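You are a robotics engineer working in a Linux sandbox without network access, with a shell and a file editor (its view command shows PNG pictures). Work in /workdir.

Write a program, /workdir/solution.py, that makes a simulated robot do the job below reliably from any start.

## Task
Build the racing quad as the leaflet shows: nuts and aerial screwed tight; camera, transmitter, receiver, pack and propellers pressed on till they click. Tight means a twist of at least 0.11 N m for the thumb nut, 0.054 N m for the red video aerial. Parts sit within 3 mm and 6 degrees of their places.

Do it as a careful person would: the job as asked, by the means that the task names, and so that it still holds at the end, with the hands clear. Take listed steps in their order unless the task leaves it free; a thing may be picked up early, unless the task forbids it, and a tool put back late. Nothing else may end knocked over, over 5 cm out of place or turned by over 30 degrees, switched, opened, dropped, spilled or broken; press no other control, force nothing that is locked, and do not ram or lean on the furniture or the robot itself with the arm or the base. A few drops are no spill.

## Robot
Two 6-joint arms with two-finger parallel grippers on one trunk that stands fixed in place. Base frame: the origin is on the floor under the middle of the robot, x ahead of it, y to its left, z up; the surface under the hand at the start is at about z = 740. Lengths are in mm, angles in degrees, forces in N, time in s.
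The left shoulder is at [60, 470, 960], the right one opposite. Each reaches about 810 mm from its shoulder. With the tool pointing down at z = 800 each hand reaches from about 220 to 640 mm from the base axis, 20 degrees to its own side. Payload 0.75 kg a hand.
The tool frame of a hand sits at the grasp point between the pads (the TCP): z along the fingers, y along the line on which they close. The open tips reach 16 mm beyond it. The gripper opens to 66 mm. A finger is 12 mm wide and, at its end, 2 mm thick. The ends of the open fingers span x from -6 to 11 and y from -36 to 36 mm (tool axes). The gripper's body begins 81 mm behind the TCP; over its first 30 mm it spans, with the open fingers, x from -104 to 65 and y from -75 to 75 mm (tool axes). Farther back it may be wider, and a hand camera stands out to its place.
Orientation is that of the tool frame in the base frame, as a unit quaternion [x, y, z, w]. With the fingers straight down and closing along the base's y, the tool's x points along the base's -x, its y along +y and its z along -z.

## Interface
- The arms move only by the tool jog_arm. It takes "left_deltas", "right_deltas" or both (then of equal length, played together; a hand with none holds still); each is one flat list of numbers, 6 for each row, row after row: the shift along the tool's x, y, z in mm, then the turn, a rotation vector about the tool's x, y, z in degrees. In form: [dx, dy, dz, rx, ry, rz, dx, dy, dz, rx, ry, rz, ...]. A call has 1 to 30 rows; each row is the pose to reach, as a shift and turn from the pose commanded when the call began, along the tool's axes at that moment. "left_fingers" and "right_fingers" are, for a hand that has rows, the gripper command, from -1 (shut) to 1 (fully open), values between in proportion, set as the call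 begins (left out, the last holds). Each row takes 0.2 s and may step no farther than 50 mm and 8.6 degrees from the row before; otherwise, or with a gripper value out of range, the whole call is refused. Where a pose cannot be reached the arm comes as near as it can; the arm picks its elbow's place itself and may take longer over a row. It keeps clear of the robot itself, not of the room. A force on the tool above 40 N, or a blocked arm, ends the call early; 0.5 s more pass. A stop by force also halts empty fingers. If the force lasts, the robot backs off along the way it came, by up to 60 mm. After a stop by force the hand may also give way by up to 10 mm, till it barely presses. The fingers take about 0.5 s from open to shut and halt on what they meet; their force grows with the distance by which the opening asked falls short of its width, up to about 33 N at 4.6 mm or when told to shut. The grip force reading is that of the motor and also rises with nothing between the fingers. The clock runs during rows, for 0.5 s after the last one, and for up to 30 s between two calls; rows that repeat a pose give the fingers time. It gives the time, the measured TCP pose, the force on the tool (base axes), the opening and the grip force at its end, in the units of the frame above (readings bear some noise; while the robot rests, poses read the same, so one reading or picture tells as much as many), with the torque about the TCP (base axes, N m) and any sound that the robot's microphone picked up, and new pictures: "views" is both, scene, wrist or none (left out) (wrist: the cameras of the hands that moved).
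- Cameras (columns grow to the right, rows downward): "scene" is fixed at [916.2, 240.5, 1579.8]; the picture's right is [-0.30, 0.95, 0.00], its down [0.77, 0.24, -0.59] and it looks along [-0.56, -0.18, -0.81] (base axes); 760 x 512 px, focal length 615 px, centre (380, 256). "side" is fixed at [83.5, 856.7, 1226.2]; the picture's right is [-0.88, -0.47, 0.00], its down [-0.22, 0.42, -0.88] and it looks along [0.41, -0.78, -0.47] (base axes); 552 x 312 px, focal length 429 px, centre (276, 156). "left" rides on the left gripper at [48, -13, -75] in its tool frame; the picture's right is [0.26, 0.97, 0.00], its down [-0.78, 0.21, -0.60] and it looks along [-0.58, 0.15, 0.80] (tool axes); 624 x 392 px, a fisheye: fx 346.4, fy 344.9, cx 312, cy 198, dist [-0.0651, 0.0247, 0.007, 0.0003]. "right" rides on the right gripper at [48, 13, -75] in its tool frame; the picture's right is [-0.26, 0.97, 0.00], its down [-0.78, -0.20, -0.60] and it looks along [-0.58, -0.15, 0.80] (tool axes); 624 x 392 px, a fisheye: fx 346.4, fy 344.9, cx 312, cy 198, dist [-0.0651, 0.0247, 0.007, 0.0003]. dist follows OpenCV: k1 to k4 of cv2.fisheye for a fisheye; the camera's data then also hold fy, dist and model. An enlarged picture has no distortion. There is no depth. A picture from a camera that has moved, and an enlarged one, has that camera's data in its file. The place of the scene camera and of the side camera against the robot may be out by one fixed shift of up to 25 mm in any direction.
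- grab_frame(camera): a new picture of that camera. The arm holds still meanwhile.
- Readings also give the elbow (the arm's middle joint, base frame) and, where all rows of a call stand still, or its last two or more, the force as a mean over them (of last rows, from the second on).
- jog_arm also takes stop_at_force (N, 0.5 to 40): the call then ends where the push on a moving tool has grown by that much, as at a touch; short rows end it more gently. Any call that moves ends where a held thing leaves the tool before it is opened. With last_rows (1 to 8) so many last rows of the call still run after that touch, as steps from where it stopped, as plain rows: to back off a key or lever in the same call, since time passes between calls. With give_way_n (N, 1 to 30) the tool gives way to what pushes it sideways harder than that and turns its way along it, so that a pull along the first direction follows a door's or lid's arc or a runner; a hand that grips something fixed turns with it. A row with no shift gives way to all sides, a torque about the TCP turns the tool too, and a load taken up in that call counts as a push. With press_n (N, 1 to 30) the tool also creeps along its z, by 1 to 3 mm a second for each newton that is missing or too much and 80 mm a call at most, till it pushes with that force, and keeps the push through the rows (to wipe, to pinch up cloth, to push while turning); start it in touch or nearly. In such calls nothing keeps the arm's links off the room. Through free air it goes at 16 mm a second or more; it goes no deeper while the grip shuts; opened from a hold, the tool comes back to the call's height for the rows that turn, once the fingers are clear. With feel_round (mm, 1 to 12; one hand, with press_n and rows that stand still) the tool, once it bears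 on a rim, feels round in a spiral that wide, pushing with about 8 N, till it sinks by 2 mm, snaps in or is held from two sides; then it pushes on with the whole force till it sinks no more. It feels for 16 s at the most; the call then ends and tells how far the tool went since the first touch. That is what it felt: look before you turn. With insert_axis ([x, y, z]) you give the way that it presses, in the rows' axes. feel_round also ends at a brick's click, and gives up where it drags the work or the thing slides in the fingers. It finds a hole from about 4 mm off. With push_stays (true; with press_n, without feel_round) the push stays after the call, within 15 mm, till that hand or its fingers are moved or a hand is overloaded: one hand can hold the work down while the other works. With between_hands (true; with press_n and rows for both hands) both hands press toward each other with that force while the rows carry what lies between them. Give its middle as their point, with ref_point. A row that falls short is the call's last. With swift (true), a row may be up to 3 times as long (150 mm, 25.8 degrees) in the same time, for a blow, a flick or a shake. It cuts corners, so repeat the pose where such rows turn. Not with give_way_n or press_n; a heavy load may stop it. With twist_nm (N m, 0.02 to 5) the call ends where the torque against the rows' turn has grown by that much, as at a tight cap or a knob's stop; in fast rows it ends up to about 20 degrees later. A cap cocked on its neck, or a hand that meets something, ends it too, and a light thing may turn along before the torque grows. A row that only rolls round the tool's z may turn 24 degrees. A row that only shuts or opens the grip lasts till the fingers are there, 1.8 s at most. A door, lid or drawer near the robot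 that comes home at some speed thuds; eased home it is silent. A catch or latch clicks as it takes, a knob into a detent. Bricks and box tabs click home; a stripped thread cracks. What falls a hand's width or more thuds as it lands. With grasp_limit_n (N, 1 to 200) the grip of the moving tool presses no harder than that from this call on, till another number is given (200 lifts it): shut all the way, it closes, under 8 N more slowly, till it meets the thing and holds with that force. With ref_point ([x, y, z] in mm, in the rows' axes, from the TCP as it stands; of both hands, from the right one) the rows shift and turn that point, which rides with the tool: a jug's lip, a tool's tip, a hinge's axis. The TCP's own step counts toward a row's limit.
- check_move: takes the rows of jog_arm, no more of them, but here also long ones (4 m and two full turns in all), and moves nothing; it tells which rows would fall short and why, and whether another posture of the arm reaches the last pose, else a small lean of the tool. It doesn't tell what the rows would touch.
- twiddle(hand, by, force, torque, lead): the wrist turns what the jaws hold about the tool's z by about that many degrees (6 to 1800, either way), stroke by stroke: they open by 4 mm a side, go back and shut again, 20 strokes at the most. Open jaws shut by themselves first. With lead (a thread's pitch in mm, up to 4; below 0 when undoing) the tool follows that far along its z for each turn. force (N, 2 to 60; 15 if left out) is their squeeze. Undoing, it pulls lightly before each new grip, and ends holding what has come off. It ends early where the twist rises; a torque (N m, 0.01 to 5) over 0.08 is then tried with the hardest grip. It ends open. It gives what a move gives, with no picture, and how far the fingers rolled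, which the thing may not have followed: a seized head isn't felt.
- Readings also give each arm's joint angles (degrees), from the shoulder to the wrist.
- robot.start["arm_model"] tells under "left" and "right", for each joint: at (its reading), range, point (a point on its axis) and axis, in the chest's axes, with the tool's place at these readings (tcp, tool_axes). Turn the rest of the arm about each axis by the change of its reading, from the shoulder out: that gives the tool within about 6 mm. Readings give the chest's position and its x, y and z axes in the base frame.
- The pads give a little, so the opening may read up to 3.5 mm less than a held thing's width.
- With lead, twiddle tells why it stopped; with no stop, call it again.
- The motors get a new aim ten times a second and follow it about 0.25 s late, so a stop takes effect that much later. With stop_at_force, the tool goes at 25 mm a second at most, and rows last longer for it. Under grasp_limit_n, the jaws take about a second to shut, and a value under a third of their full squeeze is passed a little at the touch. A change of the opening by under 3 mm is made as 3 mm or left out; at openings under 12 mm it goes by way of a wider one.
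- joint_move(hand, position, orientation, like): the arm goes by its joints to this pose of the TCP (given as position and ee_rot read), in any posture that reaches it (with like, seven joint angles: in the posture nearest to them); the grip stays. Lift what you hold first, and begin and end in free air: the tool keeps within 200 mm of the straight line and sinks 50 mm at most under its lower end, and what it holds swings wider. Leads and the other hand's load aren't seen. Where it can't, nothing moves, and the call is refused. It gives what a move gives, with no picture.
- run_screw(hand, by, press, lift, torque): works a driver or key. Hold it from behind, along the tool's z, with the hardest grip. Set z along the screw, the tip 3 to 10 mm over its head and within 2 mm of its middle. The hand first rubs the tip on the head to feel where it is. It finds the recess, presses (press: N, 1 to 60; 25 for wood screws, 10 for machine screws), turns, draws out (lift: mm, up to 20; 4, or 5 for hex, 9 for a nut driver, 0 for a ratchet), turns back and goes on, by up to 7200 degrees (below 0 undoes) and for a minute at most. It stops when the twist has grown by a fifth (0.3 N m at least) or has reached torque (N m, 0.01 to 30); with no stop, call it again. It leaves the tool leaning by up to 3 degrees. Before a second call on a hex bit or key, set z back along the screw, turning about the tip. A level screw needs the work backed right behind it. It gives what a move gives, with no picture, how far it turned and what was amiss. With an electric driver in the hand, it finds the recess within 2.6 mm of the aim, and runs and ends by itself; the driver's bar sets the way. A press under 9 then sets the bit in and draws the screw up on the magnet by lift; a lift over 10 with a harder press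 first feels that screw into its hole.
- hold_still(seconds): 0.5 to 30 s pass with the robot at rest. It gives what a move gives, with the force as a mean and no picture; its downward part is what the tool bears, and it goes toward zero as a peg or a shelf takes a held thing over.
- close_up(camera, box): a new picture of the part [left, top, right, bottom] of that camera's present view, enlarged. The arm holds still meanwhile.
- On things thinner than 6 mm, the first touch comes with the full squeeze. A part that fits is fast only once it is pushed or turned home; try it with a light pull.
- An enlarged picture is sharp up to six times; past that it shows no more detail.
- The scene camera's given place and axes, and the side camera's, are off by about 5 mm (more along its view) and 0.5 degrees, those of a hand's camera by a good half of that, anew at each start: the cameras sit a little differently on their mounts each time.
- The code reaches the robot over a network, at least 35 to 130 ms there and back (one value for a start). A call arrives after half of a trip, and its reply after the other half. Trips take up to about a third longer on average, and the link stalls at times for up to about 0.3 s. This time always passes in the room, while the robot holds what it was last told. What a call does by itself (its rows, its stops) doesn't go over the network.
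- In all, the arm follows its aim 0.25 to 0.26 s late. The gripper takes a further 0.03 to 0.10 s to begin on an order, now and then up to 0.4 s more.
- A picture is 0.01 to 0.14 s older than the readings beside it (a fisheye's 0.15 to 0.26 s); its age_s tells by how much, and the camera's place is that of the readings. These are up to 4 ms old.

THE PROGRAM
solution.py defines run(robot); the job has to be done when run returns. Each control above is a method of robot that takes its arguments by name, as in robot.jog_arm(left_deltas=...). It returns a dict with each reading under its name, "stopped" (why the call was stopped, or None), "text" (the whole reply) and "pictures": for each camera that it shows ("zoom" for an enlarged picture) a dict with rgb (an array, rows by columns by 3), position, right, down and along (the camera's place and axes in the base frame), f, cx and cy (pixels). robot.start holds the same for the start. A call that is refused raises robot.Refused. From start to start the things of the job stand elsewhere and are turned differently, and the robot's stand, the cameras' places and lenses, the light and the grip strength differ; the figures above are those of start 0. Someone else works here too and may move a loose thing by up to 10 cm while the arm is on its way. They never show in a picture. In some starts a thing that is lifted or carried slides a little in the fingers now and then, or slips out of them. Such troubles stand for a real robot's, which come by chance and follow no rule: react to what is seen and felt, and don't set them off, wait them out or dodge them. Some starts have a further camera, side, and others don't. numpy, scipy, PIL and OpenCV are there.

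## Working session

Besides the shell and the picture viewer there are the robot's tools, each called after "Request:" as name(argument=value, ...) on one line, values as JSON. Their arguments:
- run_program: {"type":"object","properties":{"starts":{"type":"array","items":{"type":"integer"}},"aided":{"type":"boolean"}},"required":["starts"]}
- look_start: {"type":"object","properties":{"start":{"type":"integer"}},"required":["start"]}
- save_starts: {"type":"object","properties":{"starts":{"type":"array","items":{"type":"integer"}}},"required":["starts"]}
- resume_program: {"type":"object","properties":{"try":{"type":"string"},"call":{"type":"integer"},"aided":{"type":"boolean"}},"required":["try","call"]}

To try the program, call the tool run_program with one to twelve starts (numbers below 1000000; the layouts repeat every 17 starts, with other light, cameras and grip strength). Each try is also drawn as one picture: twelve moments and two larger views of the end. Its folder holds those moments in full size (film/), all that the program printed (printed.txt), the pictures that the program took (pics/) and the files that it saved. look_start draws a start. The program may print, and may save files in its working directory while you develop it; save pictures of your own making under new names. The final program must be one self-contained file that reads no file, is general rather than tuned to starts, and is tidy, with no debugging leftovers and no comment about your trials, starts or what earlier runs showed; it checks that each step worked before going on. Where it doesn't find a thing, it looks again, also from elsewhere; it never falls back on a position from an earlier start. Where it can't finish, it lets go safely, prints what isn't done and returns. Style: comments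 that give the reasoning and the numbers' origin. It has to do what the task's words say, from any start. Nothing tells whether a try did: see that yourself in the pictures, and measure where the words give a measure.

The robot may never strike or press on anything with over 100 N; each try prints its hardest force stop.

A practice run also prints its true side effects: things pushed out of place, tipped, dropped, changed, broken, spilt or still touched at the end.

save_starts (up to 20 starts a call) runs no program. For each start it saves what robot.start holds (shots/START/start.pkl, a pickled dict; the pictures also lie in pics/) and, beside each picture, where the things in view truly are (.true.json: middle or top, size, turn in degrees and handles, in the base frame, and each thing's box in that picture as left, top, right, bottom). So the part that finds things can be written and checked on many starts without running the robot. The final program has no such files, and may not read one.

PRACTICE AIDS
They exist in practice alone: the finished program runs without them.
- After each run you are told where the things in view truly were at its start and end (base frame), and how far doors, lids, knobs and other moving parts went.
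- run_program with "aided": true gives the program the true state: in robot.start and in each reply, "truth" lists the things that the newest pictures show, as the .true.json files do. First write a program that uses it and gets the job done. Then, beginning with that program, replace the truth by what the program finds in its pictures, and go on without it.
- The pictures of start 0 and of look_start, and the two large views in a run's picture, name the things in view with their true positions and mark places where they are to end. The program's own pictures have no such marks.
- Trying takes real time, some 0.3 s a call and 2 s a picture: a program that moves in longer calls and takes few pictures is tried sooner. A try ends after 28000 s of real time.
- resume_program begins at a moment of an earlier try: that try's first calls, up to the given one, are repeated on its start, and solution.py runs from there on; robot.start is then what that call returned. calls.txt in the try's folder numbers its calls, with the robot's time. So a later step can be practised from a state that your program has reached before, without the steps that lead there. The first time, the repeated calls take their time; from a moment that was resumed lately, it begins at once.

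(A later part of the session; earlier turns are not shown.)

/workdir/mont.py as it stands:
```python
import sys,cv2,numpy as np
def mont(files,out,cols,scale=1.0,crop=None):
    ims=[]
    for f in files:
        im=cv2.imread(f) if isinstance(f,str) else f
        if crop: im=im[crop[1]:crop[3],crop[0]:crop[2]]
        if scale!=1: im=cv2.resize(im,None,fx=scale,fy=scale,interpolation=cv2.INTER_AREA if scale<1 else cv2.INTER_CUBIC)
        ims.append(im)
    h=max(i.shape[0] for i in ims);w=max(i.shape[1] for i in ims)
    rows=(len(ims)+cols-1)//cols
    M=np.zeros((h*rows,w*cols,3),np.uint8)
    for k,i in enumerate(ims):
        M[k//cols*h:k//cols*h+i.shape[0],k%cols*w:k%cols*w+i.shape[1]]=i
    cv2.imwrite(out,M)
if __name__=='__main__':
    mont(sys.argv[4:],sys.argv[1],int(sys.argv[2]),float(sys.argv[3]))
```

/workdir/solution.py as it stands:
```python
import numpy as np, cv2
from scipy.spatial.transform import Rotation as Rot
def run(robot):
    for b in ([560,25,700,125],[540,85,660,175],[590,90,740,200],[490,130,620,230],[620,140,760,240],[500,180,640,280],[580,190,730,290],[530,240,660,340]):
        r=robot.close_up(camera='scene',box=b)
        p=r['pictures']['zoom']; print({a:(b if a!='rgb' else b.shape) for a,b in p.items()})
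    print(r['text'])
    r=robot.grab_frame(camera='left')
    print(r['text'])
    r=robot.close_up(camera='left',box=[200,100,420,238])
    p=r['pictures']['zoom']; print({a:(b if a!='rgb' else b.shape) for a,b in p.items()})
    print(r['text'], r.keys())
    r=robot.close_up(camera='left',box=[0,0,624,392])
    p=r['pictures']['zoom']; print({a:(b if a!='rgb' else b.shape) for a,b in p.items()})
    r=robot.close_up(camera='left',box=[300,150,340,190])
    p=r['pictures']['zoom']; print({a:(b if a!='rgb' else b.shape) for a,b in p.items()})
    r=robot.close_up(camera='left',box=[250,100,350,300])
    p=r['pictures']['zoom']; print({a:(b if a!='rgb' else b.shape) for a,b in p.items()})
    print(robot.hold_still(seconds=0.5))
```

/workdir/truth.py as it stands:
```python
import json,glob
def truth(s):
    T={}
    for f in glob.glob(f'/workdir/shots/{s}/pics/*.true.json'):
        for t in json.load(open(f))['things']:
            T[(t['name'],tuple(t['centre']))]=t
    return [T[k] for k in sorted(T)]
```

```bash
cd /workdir; ls runs/003_start1 runs/003_start1/pics; cut -c1-400 runs/003_start1/printed.txt | sed -n '1p;8,14p'; python3 mont.py pics/m.png 2 1 $(ls runs/003_start1/pics/*zoom*.png | head -4)
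```

```text
runs/003_start1:
calls.txt
film
film.png
pics
printed.txt
solution.py

runs/003_start1/pics:
000_left.json
000_left.png
000_right.json
000_right.png
000_scene.json
000_scene.png
000_side.json
000_side.png
001_zoom.json
001_zoom.png
002_zoom.json
002_zoom.png
003_zoom.json
003_zoom.png
004_zoom.json
004_zoom.png
005_zoom.json
005_zoom.png
006_zoom.json
006_zoom.png
007_zoom.json
007_zoom.png
008_zoom.json
008_zoom.png
009_left.json
009_left.png
010_zoom.json
010_zoom.png
011_zoom.json
011_zoom.png
012_zoom.json
012_zoom.png
013_zoom.json
013_zoom.png
{'position': array([ 287.9, -768.2, 1432.9]), 'right': array([ 0.9762, -0.2168,  0.    ]), 'down': array([-0.1512, -0.6806, -0.7169]), 'along': array([ 0.1554,  0.6998, -0.6972]), 'f': 3061.8, 'cx': -900.0, 'cy': 1182.7, 'age_s': 0.111, 'rgb': (512, 760, 3)}
{'position': array([ 287.9, -768.2, 1432.9]), 'right': array([ 0.9762, -0.2168,  0.    ]), 'down': array([-0.1512, -0.6806, -0.7169]), 'along': array([ 0.1554,  0.6998, -0.6972]), 'f': 3061.8, 'cx': -720.8, 'cy': 81.9, 'age_s': 0.119, 'rgb': (512, 760, 3)}
5.12 times; it has an f, cx and cy of its own
taken
{'position': array([ 303.8,   13.3, 1070.5]), 'right': array([-0.2511,  0.9678,  0.017 ]), 'down': array([0.7826, 0.1927, 0.5919]), 'along': array([ 0.5696,  0.162 , -0.8057]), 'f': 910.5, 'cx': 317.9, 'cy': 396.3, 'age_s': 0.2, 'rgb': (624, 624, 3)}
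2.63 times; it has an f, cx and cy of its own dict_keys(['stopped', 'text', '2.63 times; it has an f, cx and cy of its own', 'pictures'])
{'position': array([ 303.8,   13.3, 1070.5]), 'right': array([-0.2511,  0.9678,  0.017 ]), 'down': array([0.7826, 0.1927, 0.5919]), 'along': array([ 0.5696,  0.162 , -0.8057]), 'f': 188.1, 'cx': 311.8, 'cy': 314.8, 'age_s': 0.193, 'rgb': (624, 624, 3)}
{'position': array([ 303.8,   13.3, 1070.5]), 'right': array([-0.2511,  0.9678,  0.017 ]), 'down': array([0.7826, 0.1927, 0.5919]), 'along': array([ 0.5696,  0.162 , -0.8057]), 'f': 2327.8, 'cx': 257.2, 'cy': 502.7, 'age_s': 0.22, 'rgb': (624, 624, 3)}
```

View /workdir/pics/m.png

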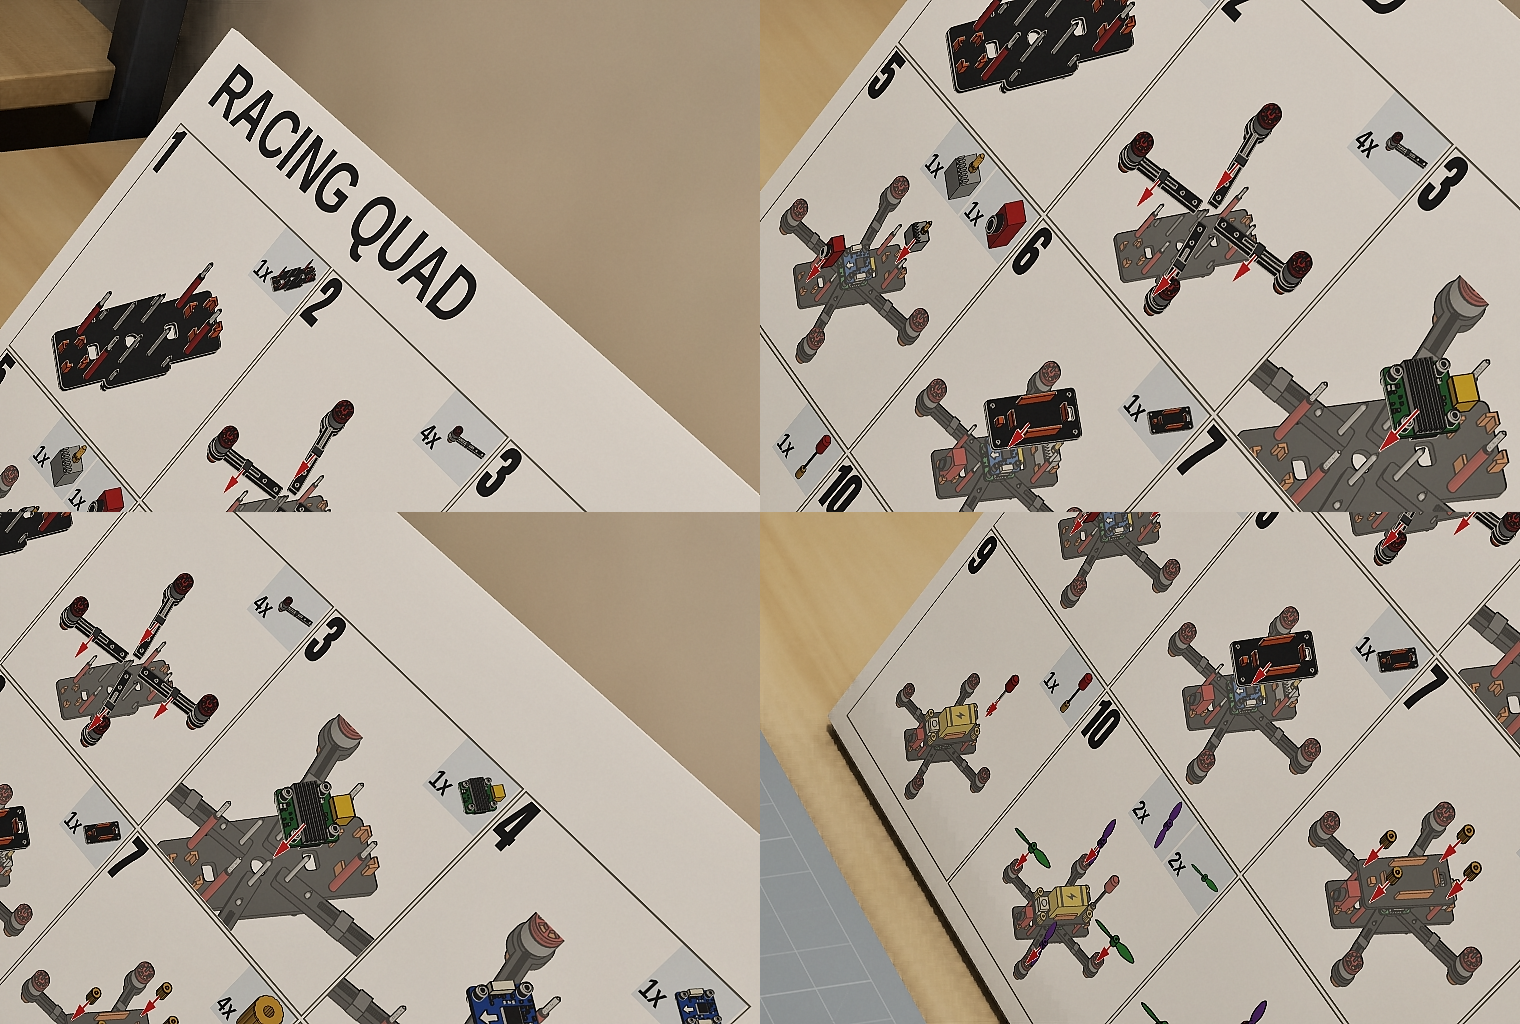

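```bash
mkdir -p /workdir/dev; cd /workdir; cat > dev/kin0.py <<'E'
import numpy as np, pickle
from scipy.spatial.transform import Rotation as Rot
for s in (0,1,5):
    d=pickle.load(open(f'/workdir/shots/{s}/start.pkl','rb'))
    for h in ('left','right'):
        m=d['arm_model'][h]
        P=np.array(m['point']);A=np.array(m['axis']);q=np.array(m['at'])
        # undo to zero config
        tcp=np.array(m['tcp']);R=np.array(m['tool_axes']).T
        pts=P.copy();ax=A.copy()
        for j in range(7):
            if j==2: continue
            r=Rot.from_rotvec(-np.radians(q[j])*ax[j]/np.linalg.norm(ax[j])).as_matrix();c=pts[j].copy()
            for k in range(j+1,7):
                pts[k]=c+r@(pts[k]-c);ax[k]=r@ax[k]
            tcp=c+r@(tcp-c);R=r@R
        print(s,h,np.round(pts,1).tolist(),np.round(ax,3).tolist(),tcp.round(1),R.round(3).tolist())
E
python3 dev/kin0.py
```

```text
0 left [[60.0, 470.0, -48.1], [60.0, 470.0, -0.0], [60.0, 470.0, -0.0], [119.6, 470.0, 300.0], [119.6, 470.0, 500.0], [119.6, 470.1, 600.0], [119.5, 470.0, 704.8]] [[0.0, 0.0, -1.0], [0.0, 1.0, 0.0], [0.0, 0.0, 0.0], [0.0, 1.0, -0.0], [-0.0, -0.0, -1.0], [0.0, 1.0, 0.0], [-0.0, -0.0, -1.0]] [119.5 470.  799.8] [[1.0, 0.001, -0.001], [-0.001, 1.0, 0.0], [0.001, -0.0, 1.0]]
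0 right [[60.0, -470.0, -48.0], [60.0, -470.0, 0.0], [60.0, -470.0, 0.0], [119.6, -470.0, 300.0], [119.6, -470.0, 499.9], [119.5, -470.0, 599.9], [119.5, -470.1, 704.7]] [[0.0, 0.0, 1.0], [0.0, 1.0, 0.0], [0.0, 0.0, 0.0], [0.0, 1.0, -0.0], [-0.0, -0.0, 1.0], [0.0, 1.0, 0.0], [-0.0, -0.0, 1.0]] [ 119.5 -470.   799.7] [[1.0, -0.001, -0.001], [0.001, 1.0, -0.0], [0.001, 0.0, 1.0]]
1 left [[60.0, 470.0, -48.1], [60.0, 470.0, 0.0], [60.0, 470.0, 0.0], [119.5, 470.0, 300.0], [119.5, 470.0, 500.0], [119.6, 470.1, 600.0], [119.6, 470.0, 704.7]] [[0.0, 0.0, -1.0], [-0.0, 1.0, 0.0], [0.0, 0.0, 0.0], [-0.0, 1.0, 0.0], [0.0, -0.0, -1.0], [-0.0, 1.0, -0.0], [-0.0, -0.0, -1.0]] [119.5 470.  799.7] [[1.0, 0.001, -0.001], [-0.001, 1.0, 0.0], [0.001, -0.0, 1.0]]
1 right [[60.0, -470.0, -48.0], [60.0, -470.0, -0.0], [60.0, -470.0, -0.0], [119.6, -470.0, 300.0], [119.6, -470.0, 500.1], [119.6, -470.0, 600.0], [119.6, -470.0, 704.8]] [[0.0, 0.0, 1.0], [-0.0, 1.0, 0.0], [0.0, 0.0, 0.0], [-0.0, 1.0, 0.0], [0.0, -0.0, 1.0], [-0.0, 1.0, 0.0], [0.0, -0.0, 1.0]] [ 119.5 -470.   799.8] [[1.0, -0.001, -0.001], [0.001, 1.0, -0.0], [0.001, 0.0, 1.0]]
5 left [[60.0, 470.0, -48.0], [60.0, 470.0, -0.0], [60.0, 470.0, -0.0], [119.5, 470.0, 300.0], [119.5, 470.0, 500.0], [119.5, 470.0, 600.0], [119.5, 470.1, 704.7]] [[0.0, 0.0, -1.0], [0.0, 1.0, 0.0], [0.0, 0.0, 0.0], [0.0, 1.0, 0.0], [0.0, -0.0, -1.0], [0.0, 1.0, -0.0], [0.0, -0.0, -1.0]] [119.4 470.  799.8] [[1.0, 0.001, -0.001], [-0.001, 1.0, 0.0], [0.001, -0.0, 1.0]]
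5 right [[60.0, -470.0, -48.0], [60.0, -470.0, -0.0], [60.0, -470.0, -0.0], [119.5, -470.1, 300.0], [119.5, -470.0, 500.0], [119.5, -470.0, 600.0], [119.5, -470.0, 704.8]] [[0.0, 0.0, 1.0], [0.0, 1.0, 0.0], [0.0, 0.0, 0.0], [0.0, 1.0, 0.0], [-0.0, 0.0, 1.0], [0.0, 1.0, 0.0], [-0.0, -0.0, 1.0]] [ 119.4 -470.   799.8] [[1.0, -0.001, -0.001], [0.001, 1.0, -0.0], [0.001, 0.0, 1.0]]
```

```bash
cd /workdir; cat > dev/base0.py <<'E'
import numpy as np, cv2, pickle, time
from scipy.spatial.transform import Rotation as Rot
def rot(axis,deg):
    return Rot.from_rotvec(np.radians(deg)*np.array(axis,float)/np.linalg.norm(axis)).as_matrix()
X,Y,Z=np.eye(3)
DOWN=np.diag([-1.,1,-1])
SH={'left':np.array([60,470,960.]),'right':np.array([60,-470,960.])}
def ori(yaw,lean=0):
    return rot(Z,yaw)@rot(Y,-lean)@DOWN
def azim(h,p):
    d=np.array(p)-SH[h]; return np.degrees(np.arctan2(d[1],d[0]))
class Arm:
    def __init__(s,robot,h):
        s.robot=robot;s.h=h;s.read(robot.start);s.cp=s.p.copy();s.cR=s.R.copy()
    def read(s,r):
        s.r=r;s.p=np.array(r[s.h+'_position']);s.R=Rot.from_quat(r[s.h+'_ee_rot']).as_matrix();s.q=np.array(r[s.h+'_joint angles'])
    def goto(s,p,R,step=30,hold=0,**kw):
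        p=np.array(p,float)
        d=s.cR.T@(p-s.cp);w=Rot.from_matrix(s.cR.T@R).as_rotvec(degrees=True)
        n=int(max(1,np.ceil(np.linalg.norm(d)/step),np.ceil(np.linalg.norm(w)/8)))
        if n+hold>30:
            s.goto((s.cp+p)/2,s.cR@Rot.from_rotvec(w/2,degrees=True).as_matrix(),step)
            return s.goto(p,R,step,hold,**kw)
        rows=[np.r_[d,w]*min(1,(i+1)/n) for i in range(n+hold)]
        if 'fingers' in kw: kw[s.h+'_fingers']=kw.pop('fingers')
        r=s.robot.jog_arm(**{s.h+'_deltas':[float(v) for v in np.ravel(rows)]},**kw)
        s.cp=p;s.cR=R;s.read(r)
        print(s.h,'t',r['time_s'],'cmd',p.round(1),'err',(s.p-p).round(1),Rot.from_matrix(s.R@R.T).as_rotvec(degrees=True).round(1),'q',s.q,'F',r[s.h+'_ft_force'],'w',r[s.h+'_grip_width'],r['stopped'])
        return r
    def look_at(s,t,dist,yaw,lean=0):
        R=ori(yaw,lean); sg=1 if s.h=='left' else -1
        c=np.array([48,-13*sg,-75.]);a=np.array([-.58,.15*sg,.80]);a/=np.linalg.norm(a)
        return s.goto(np.array(t)-R@(c+a*dist),R,hold=2)
    def zoom(s,cx=312,cy=198,half=100):
        return s.robot.close_up(camera=s.h,box=[int(cx-half),int(cy-half),int(cx+half),int(cy+half)])['pictures']['zoom']
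E
cat dev/base0.py > solution.py; cat >> solution.py <<'E'
def run(robot):
    L=Arm(robot,'left');Rr=Arm(robot,'right')
    Rr.goto([300,-400,1000],ori(0))
    L.goto([400,250,950],ori(-20))
    L.look_at([760,140,860],330,-15,15)
    robot.grab_frame(camera='left')
    L.zoom(half=190)
    for cx in (200,312,424):
        for cy in (110,220): L.zoom(cx,cy,70)
    L.goto([350,250,950],ori(-20))
    for yaw,lean in ((-40,-30),(-40,0),(0,0),(-90,0),(-140,0),(50,0)):
        L.look_at([470,100,760],200,yaw,lean)
        robot.grab_frame(camera='left')
        L.zoom(half=150)
E
```

```text
(no output)
```

Request:
run_program(starts=[0])

```text
start 0: the program ran to its end; ended at 25 s after 30 calls; force stops 0; side effects: none; picture: runs/004_start0/film.png
truly, at the start (base frame, mm): motor arm middle [392.0, 291.0, 765.0], turned 3.0 degrees; motor arm middle [404.0, 396.0, 768.0], turned -90.0 degrees; motor arm middle [446.0, 396.0, 768.0], turned -90.0 degrees; motor arm middle [488.0, 396.0, 768.0], turned -90.0 degrees; speed controller middle [317.0, 107.0, 750.0], turned 90.0 degrees; flight controller middle [519.0, 207.0, 753.0], turned -171.0 degrees; top plate middle [570.0, 404.0, 763.0], turned 0.0 degrees; nose camera middle [308.0, 428.0, 752.0], turned 158.0 degrees; video transmitter middle [370.0, 16.0, 760.0], turned 100.0 degrees; thumb nut middle [605.0, -14.0, 754.0], turned -64.0 degrees; thumb nut middle [316.0, -156.0, 745.0], turned 172.0 degrees; thumb nut middle [524.0, -279.0, 754.0], turned -149.0 degrees; thumb nut middle [594.0, 180.0, 754.0], turned 27.0 degrees; satellite receiver middle [616.0, 58.0, 755.0], turned -68.0 degrees; yellow race pack middle [523.0, -15.0, 762.0], turned -173.0 degrees; red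 video aerial middle [560.0, -170.0, 786.0], turned -90.0 degrees
truly, at the end (base frame, mm): motor arm middle [392.0, 291.0, 765.0], turned 3.0 degrees; motor arm middle [404.0, 396.0, 768.0], turned -90.0 degrees; motor arm middle [446.0, 396.0, 768.0], turned -90.0 degrees; motor arm middle [488.0, 396.0, 768.0], turned -90.0 degrees; speed controller middle [317.0, 107.0, 750.0], turned 90.0 degrees; flight controller middle [519.0, 207.0, 753.0], turned -171.0 degrees; top plate middle [570.0, 404.0, 763.0], turned 0.0 degrees; nose camera middle [308.0, 428.0, 752.0], turned 158.0 degrees; video transmitter middle [370.0, 16.0, 760.0], turned 100.0 degrees; thumb nut middle [605.0, -14.0, 754.0], turned -64.0 degrees; thumb nut middle [316.0, -156.0, 745.0], turned 172.0 degrees; thumb nut middle [524.0, -279.0, 754.0], turned -149.0 degrees; thumb nut middle [594.0, 180.0, 754.0], turned 27.0 degrees; satellite receiver middle [616.0, 58.0, 755.0], turned -68.0 degrees; yellow race pack middle [523.0, -15.0, 762.0], turned -173.0 degrees; red video aerial middle [560.0, -170.0, 786.0], turned -90.0 degrees
right t 3.0 cmd [ 300. -400. 1000.] err [ 0.2  0.4 -2.2] [ 0.5  0.2 -0.1] q [ 16.  -19.1   0.  121.7   0.5  77.5  15.9] F [1.8, 0.9, 1.2] w 66.1 None
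left t 4.4 cmd [400. 250. 950.] err [-0.2 -0.1  4.9] [-0.3 -0.3  0.2] q [32.9 11.2  0.  95.9  0.2 72.6 12.9] F [-0.1, -0.1, 0.7] w 66.1 None
left t 6.7 cmd [ 569.4  153.3 1005.6] err [2.5 1.9 5.6] [-0.2 -0.3 -0.2] q [33.1 48.8  0.  23.6 -4.5 93.1 17.2] F [1.5, -0.8, 1.1] w 66.1 None
left t 9.7 cmd [350. 250. 950.] err [-1.2  1.4 -2.7] [0.6 0.4 0.1] q [ 37.3   4.7   0.  106.2  -0.3  69.8  17.5] F [2.5, -1.4, 0.4] w 66.1 None
left t 11.7 cmd [446.5  97.5 867.7] err [-11.8  25.8  11.5] [-1.7 -4.   3.2] q [ 42.3  67.6   0.   14.8   1.6 123.4   6.3] F [-0.3, 0.7, 0.2] w 66.1 None
left t 13.8 cmd [406.9 130.7 845.1] err [-19.3  26.2  -1.1] [-0.8 -2.9  3.1] q [44.4 26.8  0.  94.8 -1.8 55.8  8.5] F [0.9, -0.7, -1.1] w 66.1 None
left t 15.9 cmd [401.9  83.  845.1] err [-13.2  23.4  11.8] [-2.2 -4.2  3.1] q [48.6 30.8  0.  85.1 -2.1 59.7 52.7] F [-1.2, 0.9, -0.7] w 66.1 None
left t 19.4 cmd [453.  168.1 845.1] err [-19.4  23.6   2.6] [-1.7 -3.3  3.2] q [ 37.   28.    0.   92.   -1.   56.4 -49.3] F [2.5, -2.3, -0.7] w 66.1 None
left t 21.9 cmd [511.2 156.8 845.1] err [-18.3  24.7  16.9] [-2.3 -4.1  3.1] q [  33.9   35.7    0.    75.3   -0.6   64.2 -102.9] F [-3.2, 2.0, 0.5] w 66.1 None
left t 24.9 cmd [439.3  36.9 845.1] err [21.1 86.8 16.7] [-4.9 -1.9 93. ] q [  41.4   37.7    0.    71.7   -1.7   66.  -175. ] F [-1.3, 0.7, 0.1] w 66.1 None
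```

```bash
cd /workdir; ls runs/004_start0/pics/*.png | xargs -n1 basename | tr '\n' ' '; cat runs/004_start0/calls.txt | cut -c1-200 | head -8;  python3 mont.py pics/m.png 3 0.85 $(ls runs/004_start0/pics/*zoom*.png | sed -n '2p;4p;6p;3p;5p;7p' | awk '{a[NR]=$0} END{print a[1],a[3],a[5],a[2],a[4],a[6]}')
```

```text
000_left.png 000_right.png 000_scene.png 000_side.png 005_left.png 006_zoom.png 007_zoom.png 008_zoom.png 009_zoom.png 010_zoom.png 011_zoom.png 012_zoom.png 015_left.png 017_zoom.png 019_left.png 020_zoom.png 022_left.png 023_zoom.png 026_left.png 027_zoom.png 029_left.png 030_zoom.png 033_left.png 034_zoom.png 1 3.0 s jog_arm
2 4.4 s jog_arm
3 6.7 s jog_arm
4 6.8 s grab_frame
5 6.9 s close_up
6 7.0 s close_up
7 7.0 s close_up
8 7.1 s close_up
```

View /workdir/pics/m.png

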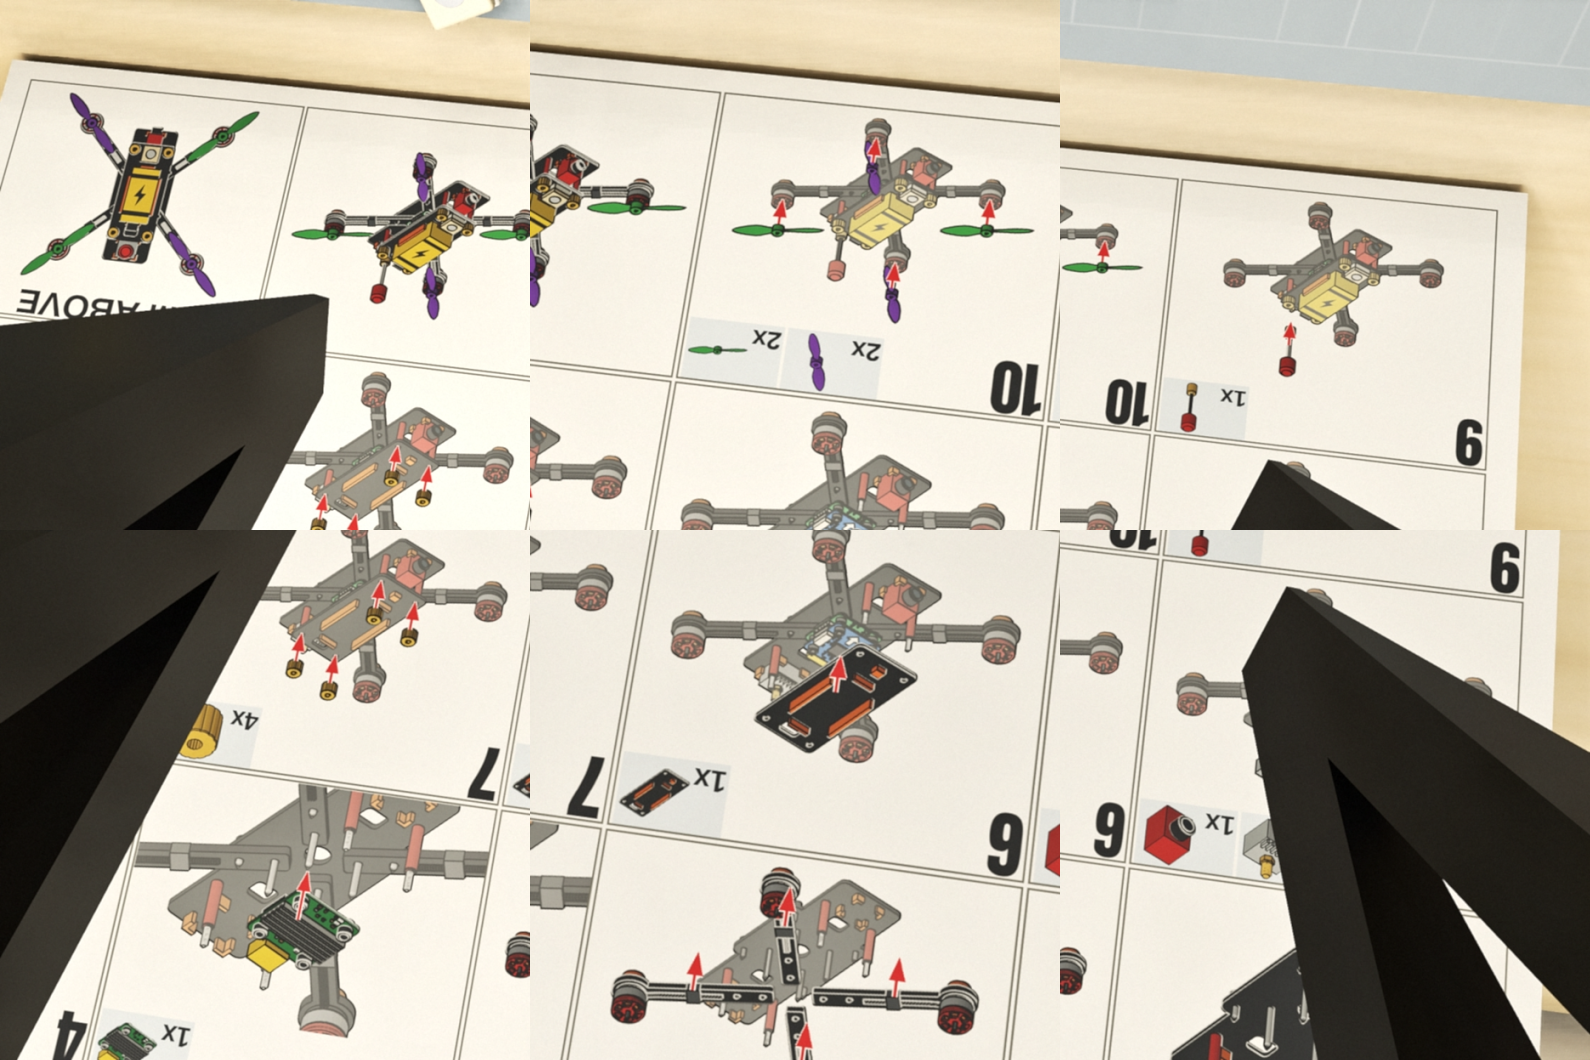

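```bash
cd /workdir; python3 - <<'E'
import cv2,numpy as np
from mont import mont
P='runs/003_start1/pics/'
a=cv2.imread(P+'005_zoom.png')[:,150:700];b=cv2.imread(P+'007_zoom.png')[130:,230:700];c=cv2.imread(P+'002_zoom.png')[100:380,0:290]
c=cv2.resize(c,None,fx=1.8,fy=1.8,interpolation=cv2.INTER_CUBIC)
mont([a,b,c],'pics/m.png',3)
P='runs/004_start0/pics/'
mont([P+f'{i:03d}_zoom.png' for i in (17,20,23,27,30,34)],'pics/m2.png',3,0.85)
E
```

```text
(no output)
```

View /workdir/pics/m.png

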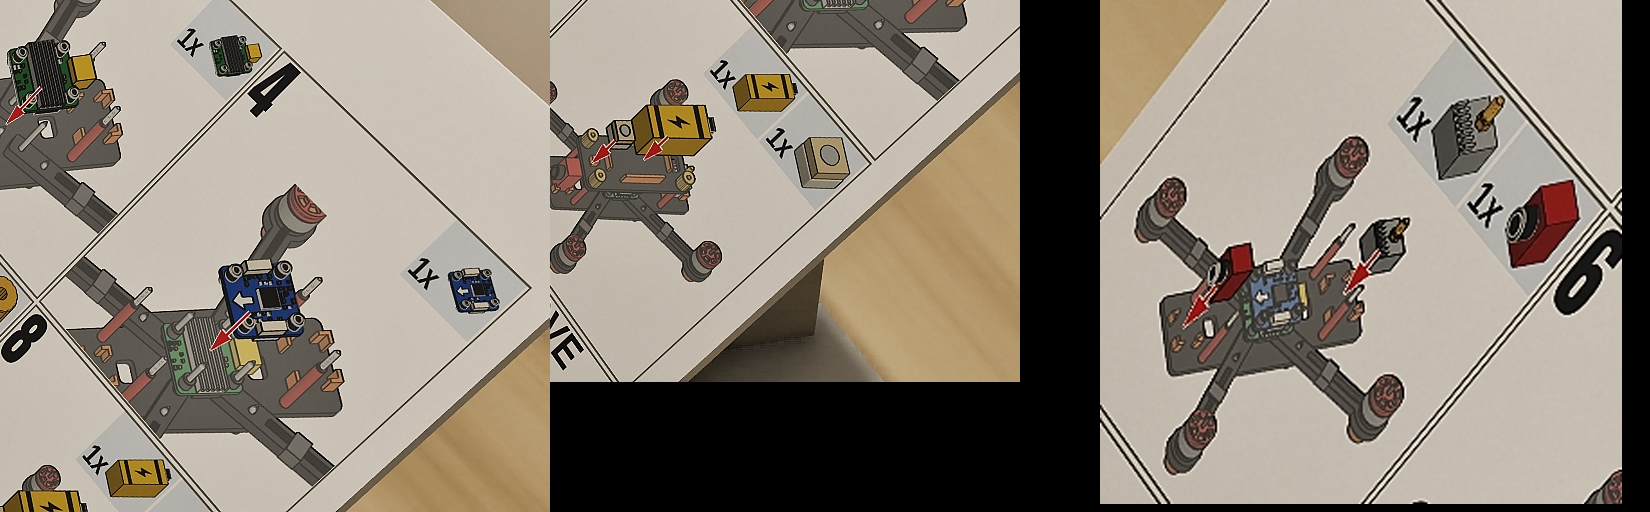

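View /workdir/pics/m2.png

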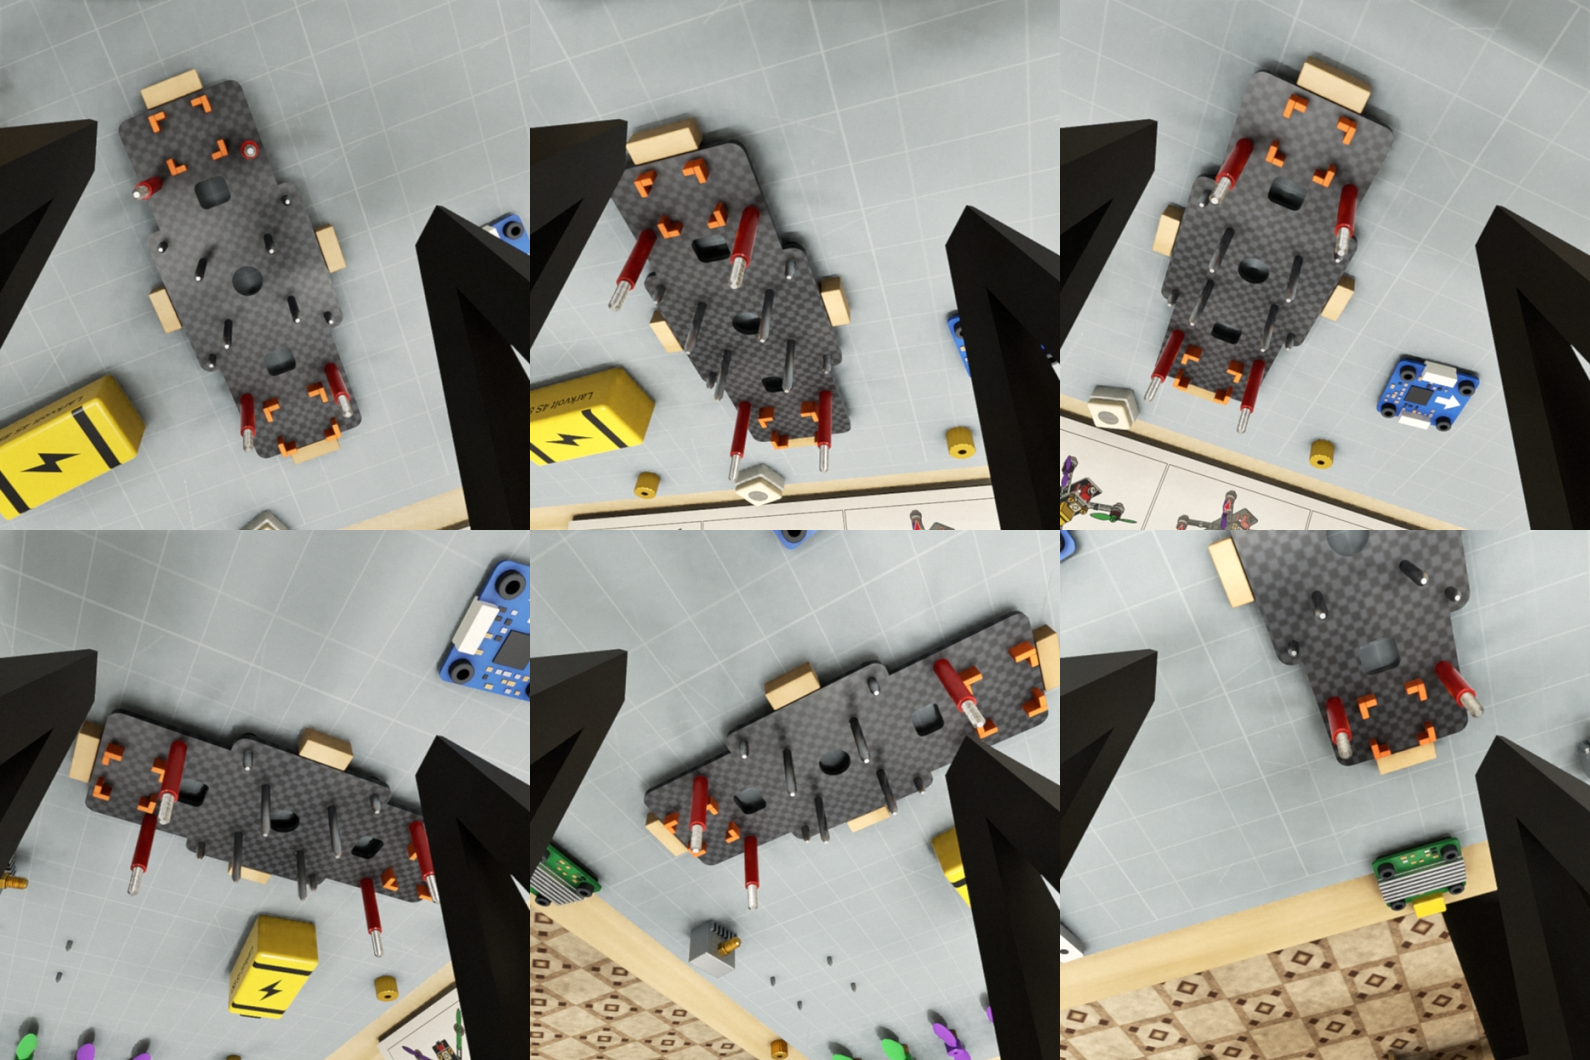

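```bash
cd /workdir
cat > dev/base1.py <<'E'
import numpy as np, cv2, pickle, time
from scipy.spatial.transform import Rotation as Rot
def rot(axis,deg):
    return Rot.from_rotvec(np.radians(deg)*np.array(axis,float)/np.linalg.norm(axis)).as_matrix()
X,Y,Z=np.eye(3)
DOWN=np.diag([-1.,1,-1])
SH={'left':np.array([60,470,960.]),'right':np.array([60,-470,960.])}
SG={'left':np.array([-1,1,1,-1,1,-1.]),'right':np.ones(6)}
LO=np.array([-175,-104,2,-175,-105,-175.]);HI=np.array([175,70,178,175,126,175.])
def fk(h,q):
    R=rot(Z,q[0])@rot(Y,q[1]);p=SH[h]+R@[59.55,0,300];R=R@rot(Y,q[2]);p=p+R@[0,0,300]
    R=R@rot(Z,q[3])@rot(Y,q[4])@rot(Z,q[5]);return p+R@[0,0,199.8],R
def ik(h,p,R):
    w=p-199.8*R[:,2]-SH[h];r=np.hypot(w[0],w[1]);L1=np.hypot(59.55,300);ph=np.arctan2(59.55,300)
    c=(w@w-L1**2-300**2)/(2*L1*300)
    if abs(c)>.99: return None
    e=np.arccos(c);a1=np.degrees(np.arctan2(w[1],w[0]))
    q2=np.degrees(np.arctan2(r,w[2])-np.arctan2(300*np.sin(e),L1+300*c)-ph);q4=np.degrees(e+ph)
    M=(rot(Z,a1)@rot(Y,q2+q4)).T@R
    q=np.array([a1,q2,q4,np.degrees(np.arctan2(M[1,2],M[0,2])),np.degrees(np.arccos(M[2,2])),np.degrees(np.arctan2(M[2,1],-M[2,0]))])
    return q if (q>LO+2).all() and (q<HI-2).all() else None
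def ori(yaw,lean=0):
    return rot(Z,yaw)@rot(Y,-lean)@DOWN
def azim(h,p):
    d=np.array(p)-SH[h]; return np.degrees(np.arctan2(d[1],d[0]))
LOG=[]
class Arm:
    def __init__(s,robot,h):
        s.robot=robot;s.h=h;s.read(robot.start);s.cp=s.p.copy();s.cR=s.R.copy();s.cq=ik(h,s.p,s.R)
    def read(s,r):
        s.r=r;s.p=np.array(r[s.h+'_position']);s.R=Rot.from_quat(r[s.h+'_ee_rot']).as_matrix();s.q=np.delete(r[s.h+'_joint angles'],2)*SG[s.h]
    def rows(s,qs,tag='',**kw):
        rows=[]
        for q in qs:
            p,R=fk(s.h,q);rows.append(np.r_[s.cR.T@(p-s.cp),Rot.from_matrix(s.cR.T@R).as_rotvec(degrees=True)])
        if 'fingers' in kw: kw[s.h+'_fingers']=kw.pop('fingers')
        r=s.robot.jog_arm(**{s.h+'_deltas':[float(v) for v in np.ravel(rows)]},**kw)
        s.cp=p;s.cR=R;s.cq=np.array(q);s.read(r)
        LOG.append(dict(k='move',tag=tag,h=s.h,cq=s.cq,q=s.q,p=s.p,R=s.R,t=r['time_s'],F=r[s.h+'_ft_force'],T=r[s.h+'_torque'],w=r[s.h+'_grip_width'],st=r['stopped']))
        if r['stopped']: print('STOP',r['stopped'])
        return r
    def goq(s,q,hold=1,**kw):
        while True:
            d=np.abs(q-s.cq);n=int(max(1,np.ceil(d[:3].sum()/3.5),np.ceil(d.sum()/7.5)))
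            if n+hold<=20: return s.rows([s.cq+(q-s.cq)*min(1,(i+1)/n) for i in range(n+hold)],**kw)
            s.rows([s.cq+(q-s.cq)*(i+1)/n for i in range(18)])
    def goto(s,p,R,**kw):
        return s.goq(ik(s.h,np.array(p,float),R),**kw)
    def view(s,t,dist,yaw,lean=0):
        sg=1 if s.h=='left' else -1
        c=np.array([48,-13*sg,-75.]);a=np.array([-.58,.15*sg,.80]);a/=np.linalg.norm(a)
        az=azim(s.h,t)
        for extra in range(0,31,5):
            R=rot(rot(Z,az)@Y,-extra)@ori(yaw,lean)
            p=np.array(t)-R@(c+a*dist);q=ik(s.h,p,R)
            if q is not None: return q
    def zoom(s,cx=312,cy=198,half=100,tag=''):
        z=s.robot.close_up(camera=s.h,box=[int(cx-half),int(cy-half),int(cx+half),int(cy+half)])['pictures']['zoom']
        LOG.append(dict(k='pic',tag=tag,h=s.h,q=s.q,p=s.p,R=s.R,pic=z));return z
E
cat dev/base1.py > solution.py; cat >> solution.py <<'E'
def run(robot):
    t0=time.time()
    L=Arm(robot,'left');Rr=Arm(robot,'right')
    Rr.goto([300,-400,1000],ori(0))
    def tour(A,items):
        for name,t,half,dist in items:
            az=azim(A.h,t)
            q=A.view(t,260,az);A.goq(q)
            for yaw,lean in ((0,-25),(0,10),(75,0),(150,0),(-75,0),(-150,0)):
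                q=A.view(t,dist,az+yaw,lean)
                if q is None: print('no view',name,yaw,lean);continue
                A.goq(q);A.zoom(half=half,tag=name)
            A.goq(A.view(t,260,az))
    tour(L,[('frame',[480,100,760],140,230),('fc',[519,207,753],70,190),('arm',[392,291,765],110,200),('rack',[446,396,765],120,200),('top',[570,404,763],120,200),('cam',[308,428,752],60,190),('esc',[317,107,750],70,190),('nut',[594,180,754],60,190)])
    L.goto([300,400,1000],ori(0))
    tour(Rr,[('vtx',[370,16,760],60,190),('pack',[523,-15,762],90,200),('prop',[420,-210,760],140,210),('aerial',[560,-170,786],90,200)])
    print('real',time.time()-t0)
    rng=np.random.default_rng(0)
    for A,p in ((Rr,[420,-120,850]),):
        q0=ik(A.h,np.array(p,float),ori(20,10));A.goq(q0)
        for amp in (2,-2,-1.8,-1.6,-1.4,-1.2,-1,-.8,-.6,-.4,-.2,0,.1,.2,.3,.4,.2,0,-.2,-.4,-.6,-.8,-1,-1.2,0,0,0):
            A.rows([q0+amp*np.array([1,.5,.5,1,1,1])],tag='id')
    print('real',time.time()-t0)
    pickle.dump(LOG,open('log.pkl','wb'))
E
```

```text
(no output)
```

Request:
run_program(starts=[0])

```text
start 0: the program crashed; ended at 613 s after 251 calls; force stops 0; side effects: none; picture: runs/005_start0/film.png
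truly, at the start (base frame, mm): motor arm middle [392.0, 291.0, 765.0], turned 3.0 degrees; motor arm middle [404.0, 396.0, 768.0], turned -90.0 degrees; motor arm middle [446.0, 396.0, 768.0], turned -90.0 degrees; motor arm middle [488.0, 396.0, 768.0], turned -90.0 degrees; speed controller middle [317.0, 107.0, 750.0], turned 90.0 degrees; flight controller middle [519.0, 207.0, 753.0], turned -171.0 degrees; top plate middle [570.0, 404.0, 763.0], turned 0.0 degrees; nose camera middle [308.0, 428.0, 752.0], turned 158.0 degrees; video transmitter middle [370.0, 16.0, 760.0], turned 100.0 degrees; thumb nut middle [605.0, -14.0, 754.0], turned -64.0 degrees; thumb nut middle [316.0, -156.0, 745.0], turned 172.0 degrees; thumb nut middle [524.0, -279.0, 754.0], turned -149.0 degrees; thumb nut middle [594.0, 180.0, 754.0], turned 27.0 degrees; satellite receiver middle [616.0, 58.0, 755.0], turned -68.0 degrees; yellow race pack middle [523.0, -15.0, 762.0], turned -173.0 degrees; red video aerial middle [560.0, -170.0, 786.0], turned -90.0 degrees
truly, at the end (base frame, mm): motor arm middle [392.0, 291.0, 765.0], turned 3.0 degrees; motor arm middle [404.0, 396.0, 768.0], turned -90.0 degrees; motor arm middle [446.0, 396.0, 768.0], turned -90.0 degrees; motor arm middle [488.0, 396.0, 768.0], turned -90.0 degrees; speed controller middle [317.0, 107.0, 750.0], turned 90.0 degrees; flight controller middle [519.0, 207.0, 753.0], turned -171.0 degrees; top plate middle [570.0, 404.0, 763.0], turned 0.0 degrees; nose camera middle [308.0, 428.0, 752.0], turned 158.0 degrees; video transmitter middle [370.0, 16.0, 760.0], turned 100.0 degrees; thumb nut middle [605.0, -14.0, 754.0], turned -64.0 degrees; thumb nut middle [316.0, -156.0, 745.0], turned 172.0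 degrees; thumb nut middle [524.0, -279.0, 754.0], turned -149.0 degrees; thumb nut middle [594.0, 180.0, 754.0], turned 27.0 degrees; satellite receiver middle [616.0, 58.0, 755.0], turned -68.0 degrees; yellow race pack middle [523.0, -15.0, 762.0], turned -173.0 degrees; red video aerial middle [560.0, -170.0, 786.0], turned -90.0 degrees
real 664.4144203662872
Traceback (most recent call last):
  File "solution.py", line 81, in run
    A.rows([q0+amp*np.array([1,.5,.5,1,1,1])],tag='id')
    ~~~~~~^^^^^^^^^^^^^^^^^^^^^^^^^^^^^^^^^^^^^^^^^^^^^
  File "solution.py", line 37, in rows
    r=s.robot.jog_arm(**{s.h+'_deltas':[float(v) for v in np.ravel(rows)]},**kw)
Refused: row 1 steps farther than a row can; nothing moved
```

```bash
cd /workdir; ls -t runs | head -1; ls runs/$(ls -t runs | head -1)
```

```text
005_start0
calls.txt
film
film.png
pics
printed.txt
solution.py
```

```bash
cd /workdir; ls runs/005_start0/pics/*zoom.png | wc -l; ls runs/005_start0/pics/*zoom.png > /tmp/z.txt; python3 mont.py pics/m.png 3 0.85 $(sed -n '7,9p;13,15p' /tmp/z.txt);  python3 mont.py pics/m2.png 3 0.85 $(sed -n '19,21p;25,27p' /tmp/z.txt); cat $(sed -n 7p /tmp/z.txt | sed s/png/json/); tail -30 runs/005_start0/calls.txt | tr '\n' ';'
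```

```text
72
{"position": [474.4, 200.4, 939.0], "right": [0.2836, 0.9529, 0.1076], "down": [0.9291, -0.3008, 0.2149], "along": [0.2371, 0.039, -0.9707], "f": 1485.8, "cx": 311.8, "cy": 311.8, "age_s": 0.169}221 542.7 s jog_arm;222 546.9 s jog_arm;223 548.3 s jog_arm;224 548.3 s close_up;225 552.3 s jog_arm;226 552.4 s close_up;227 556.6 s jog_arm;228 560.3 s jog_arm;229 564.5 s jog_arm;230 565.7 s jog_arm;231 569.9 s jog_arm;232 572.4 s jog_arm;233 572.5 s close_up;234 576.7 s jog_arm;235 579.7 s jog_arm;236 579.7 s close_up;237 583.9 s jog_arm;238 585.7 s jog_arm;239 585.8 s close_up;240 589.5 s jog_arm;241 589.6 s close_up;242 593.8 s jog_arm;243 598.0 s jog_arm;244 598.0 s close_up;245 601.8 s jog_arm;246 601.9 s close_up;247 606.0 s jog_arm;248 609.1 s jog_arm;249 612.1 s jog_arm;250 612.8 s jog_arm;
```

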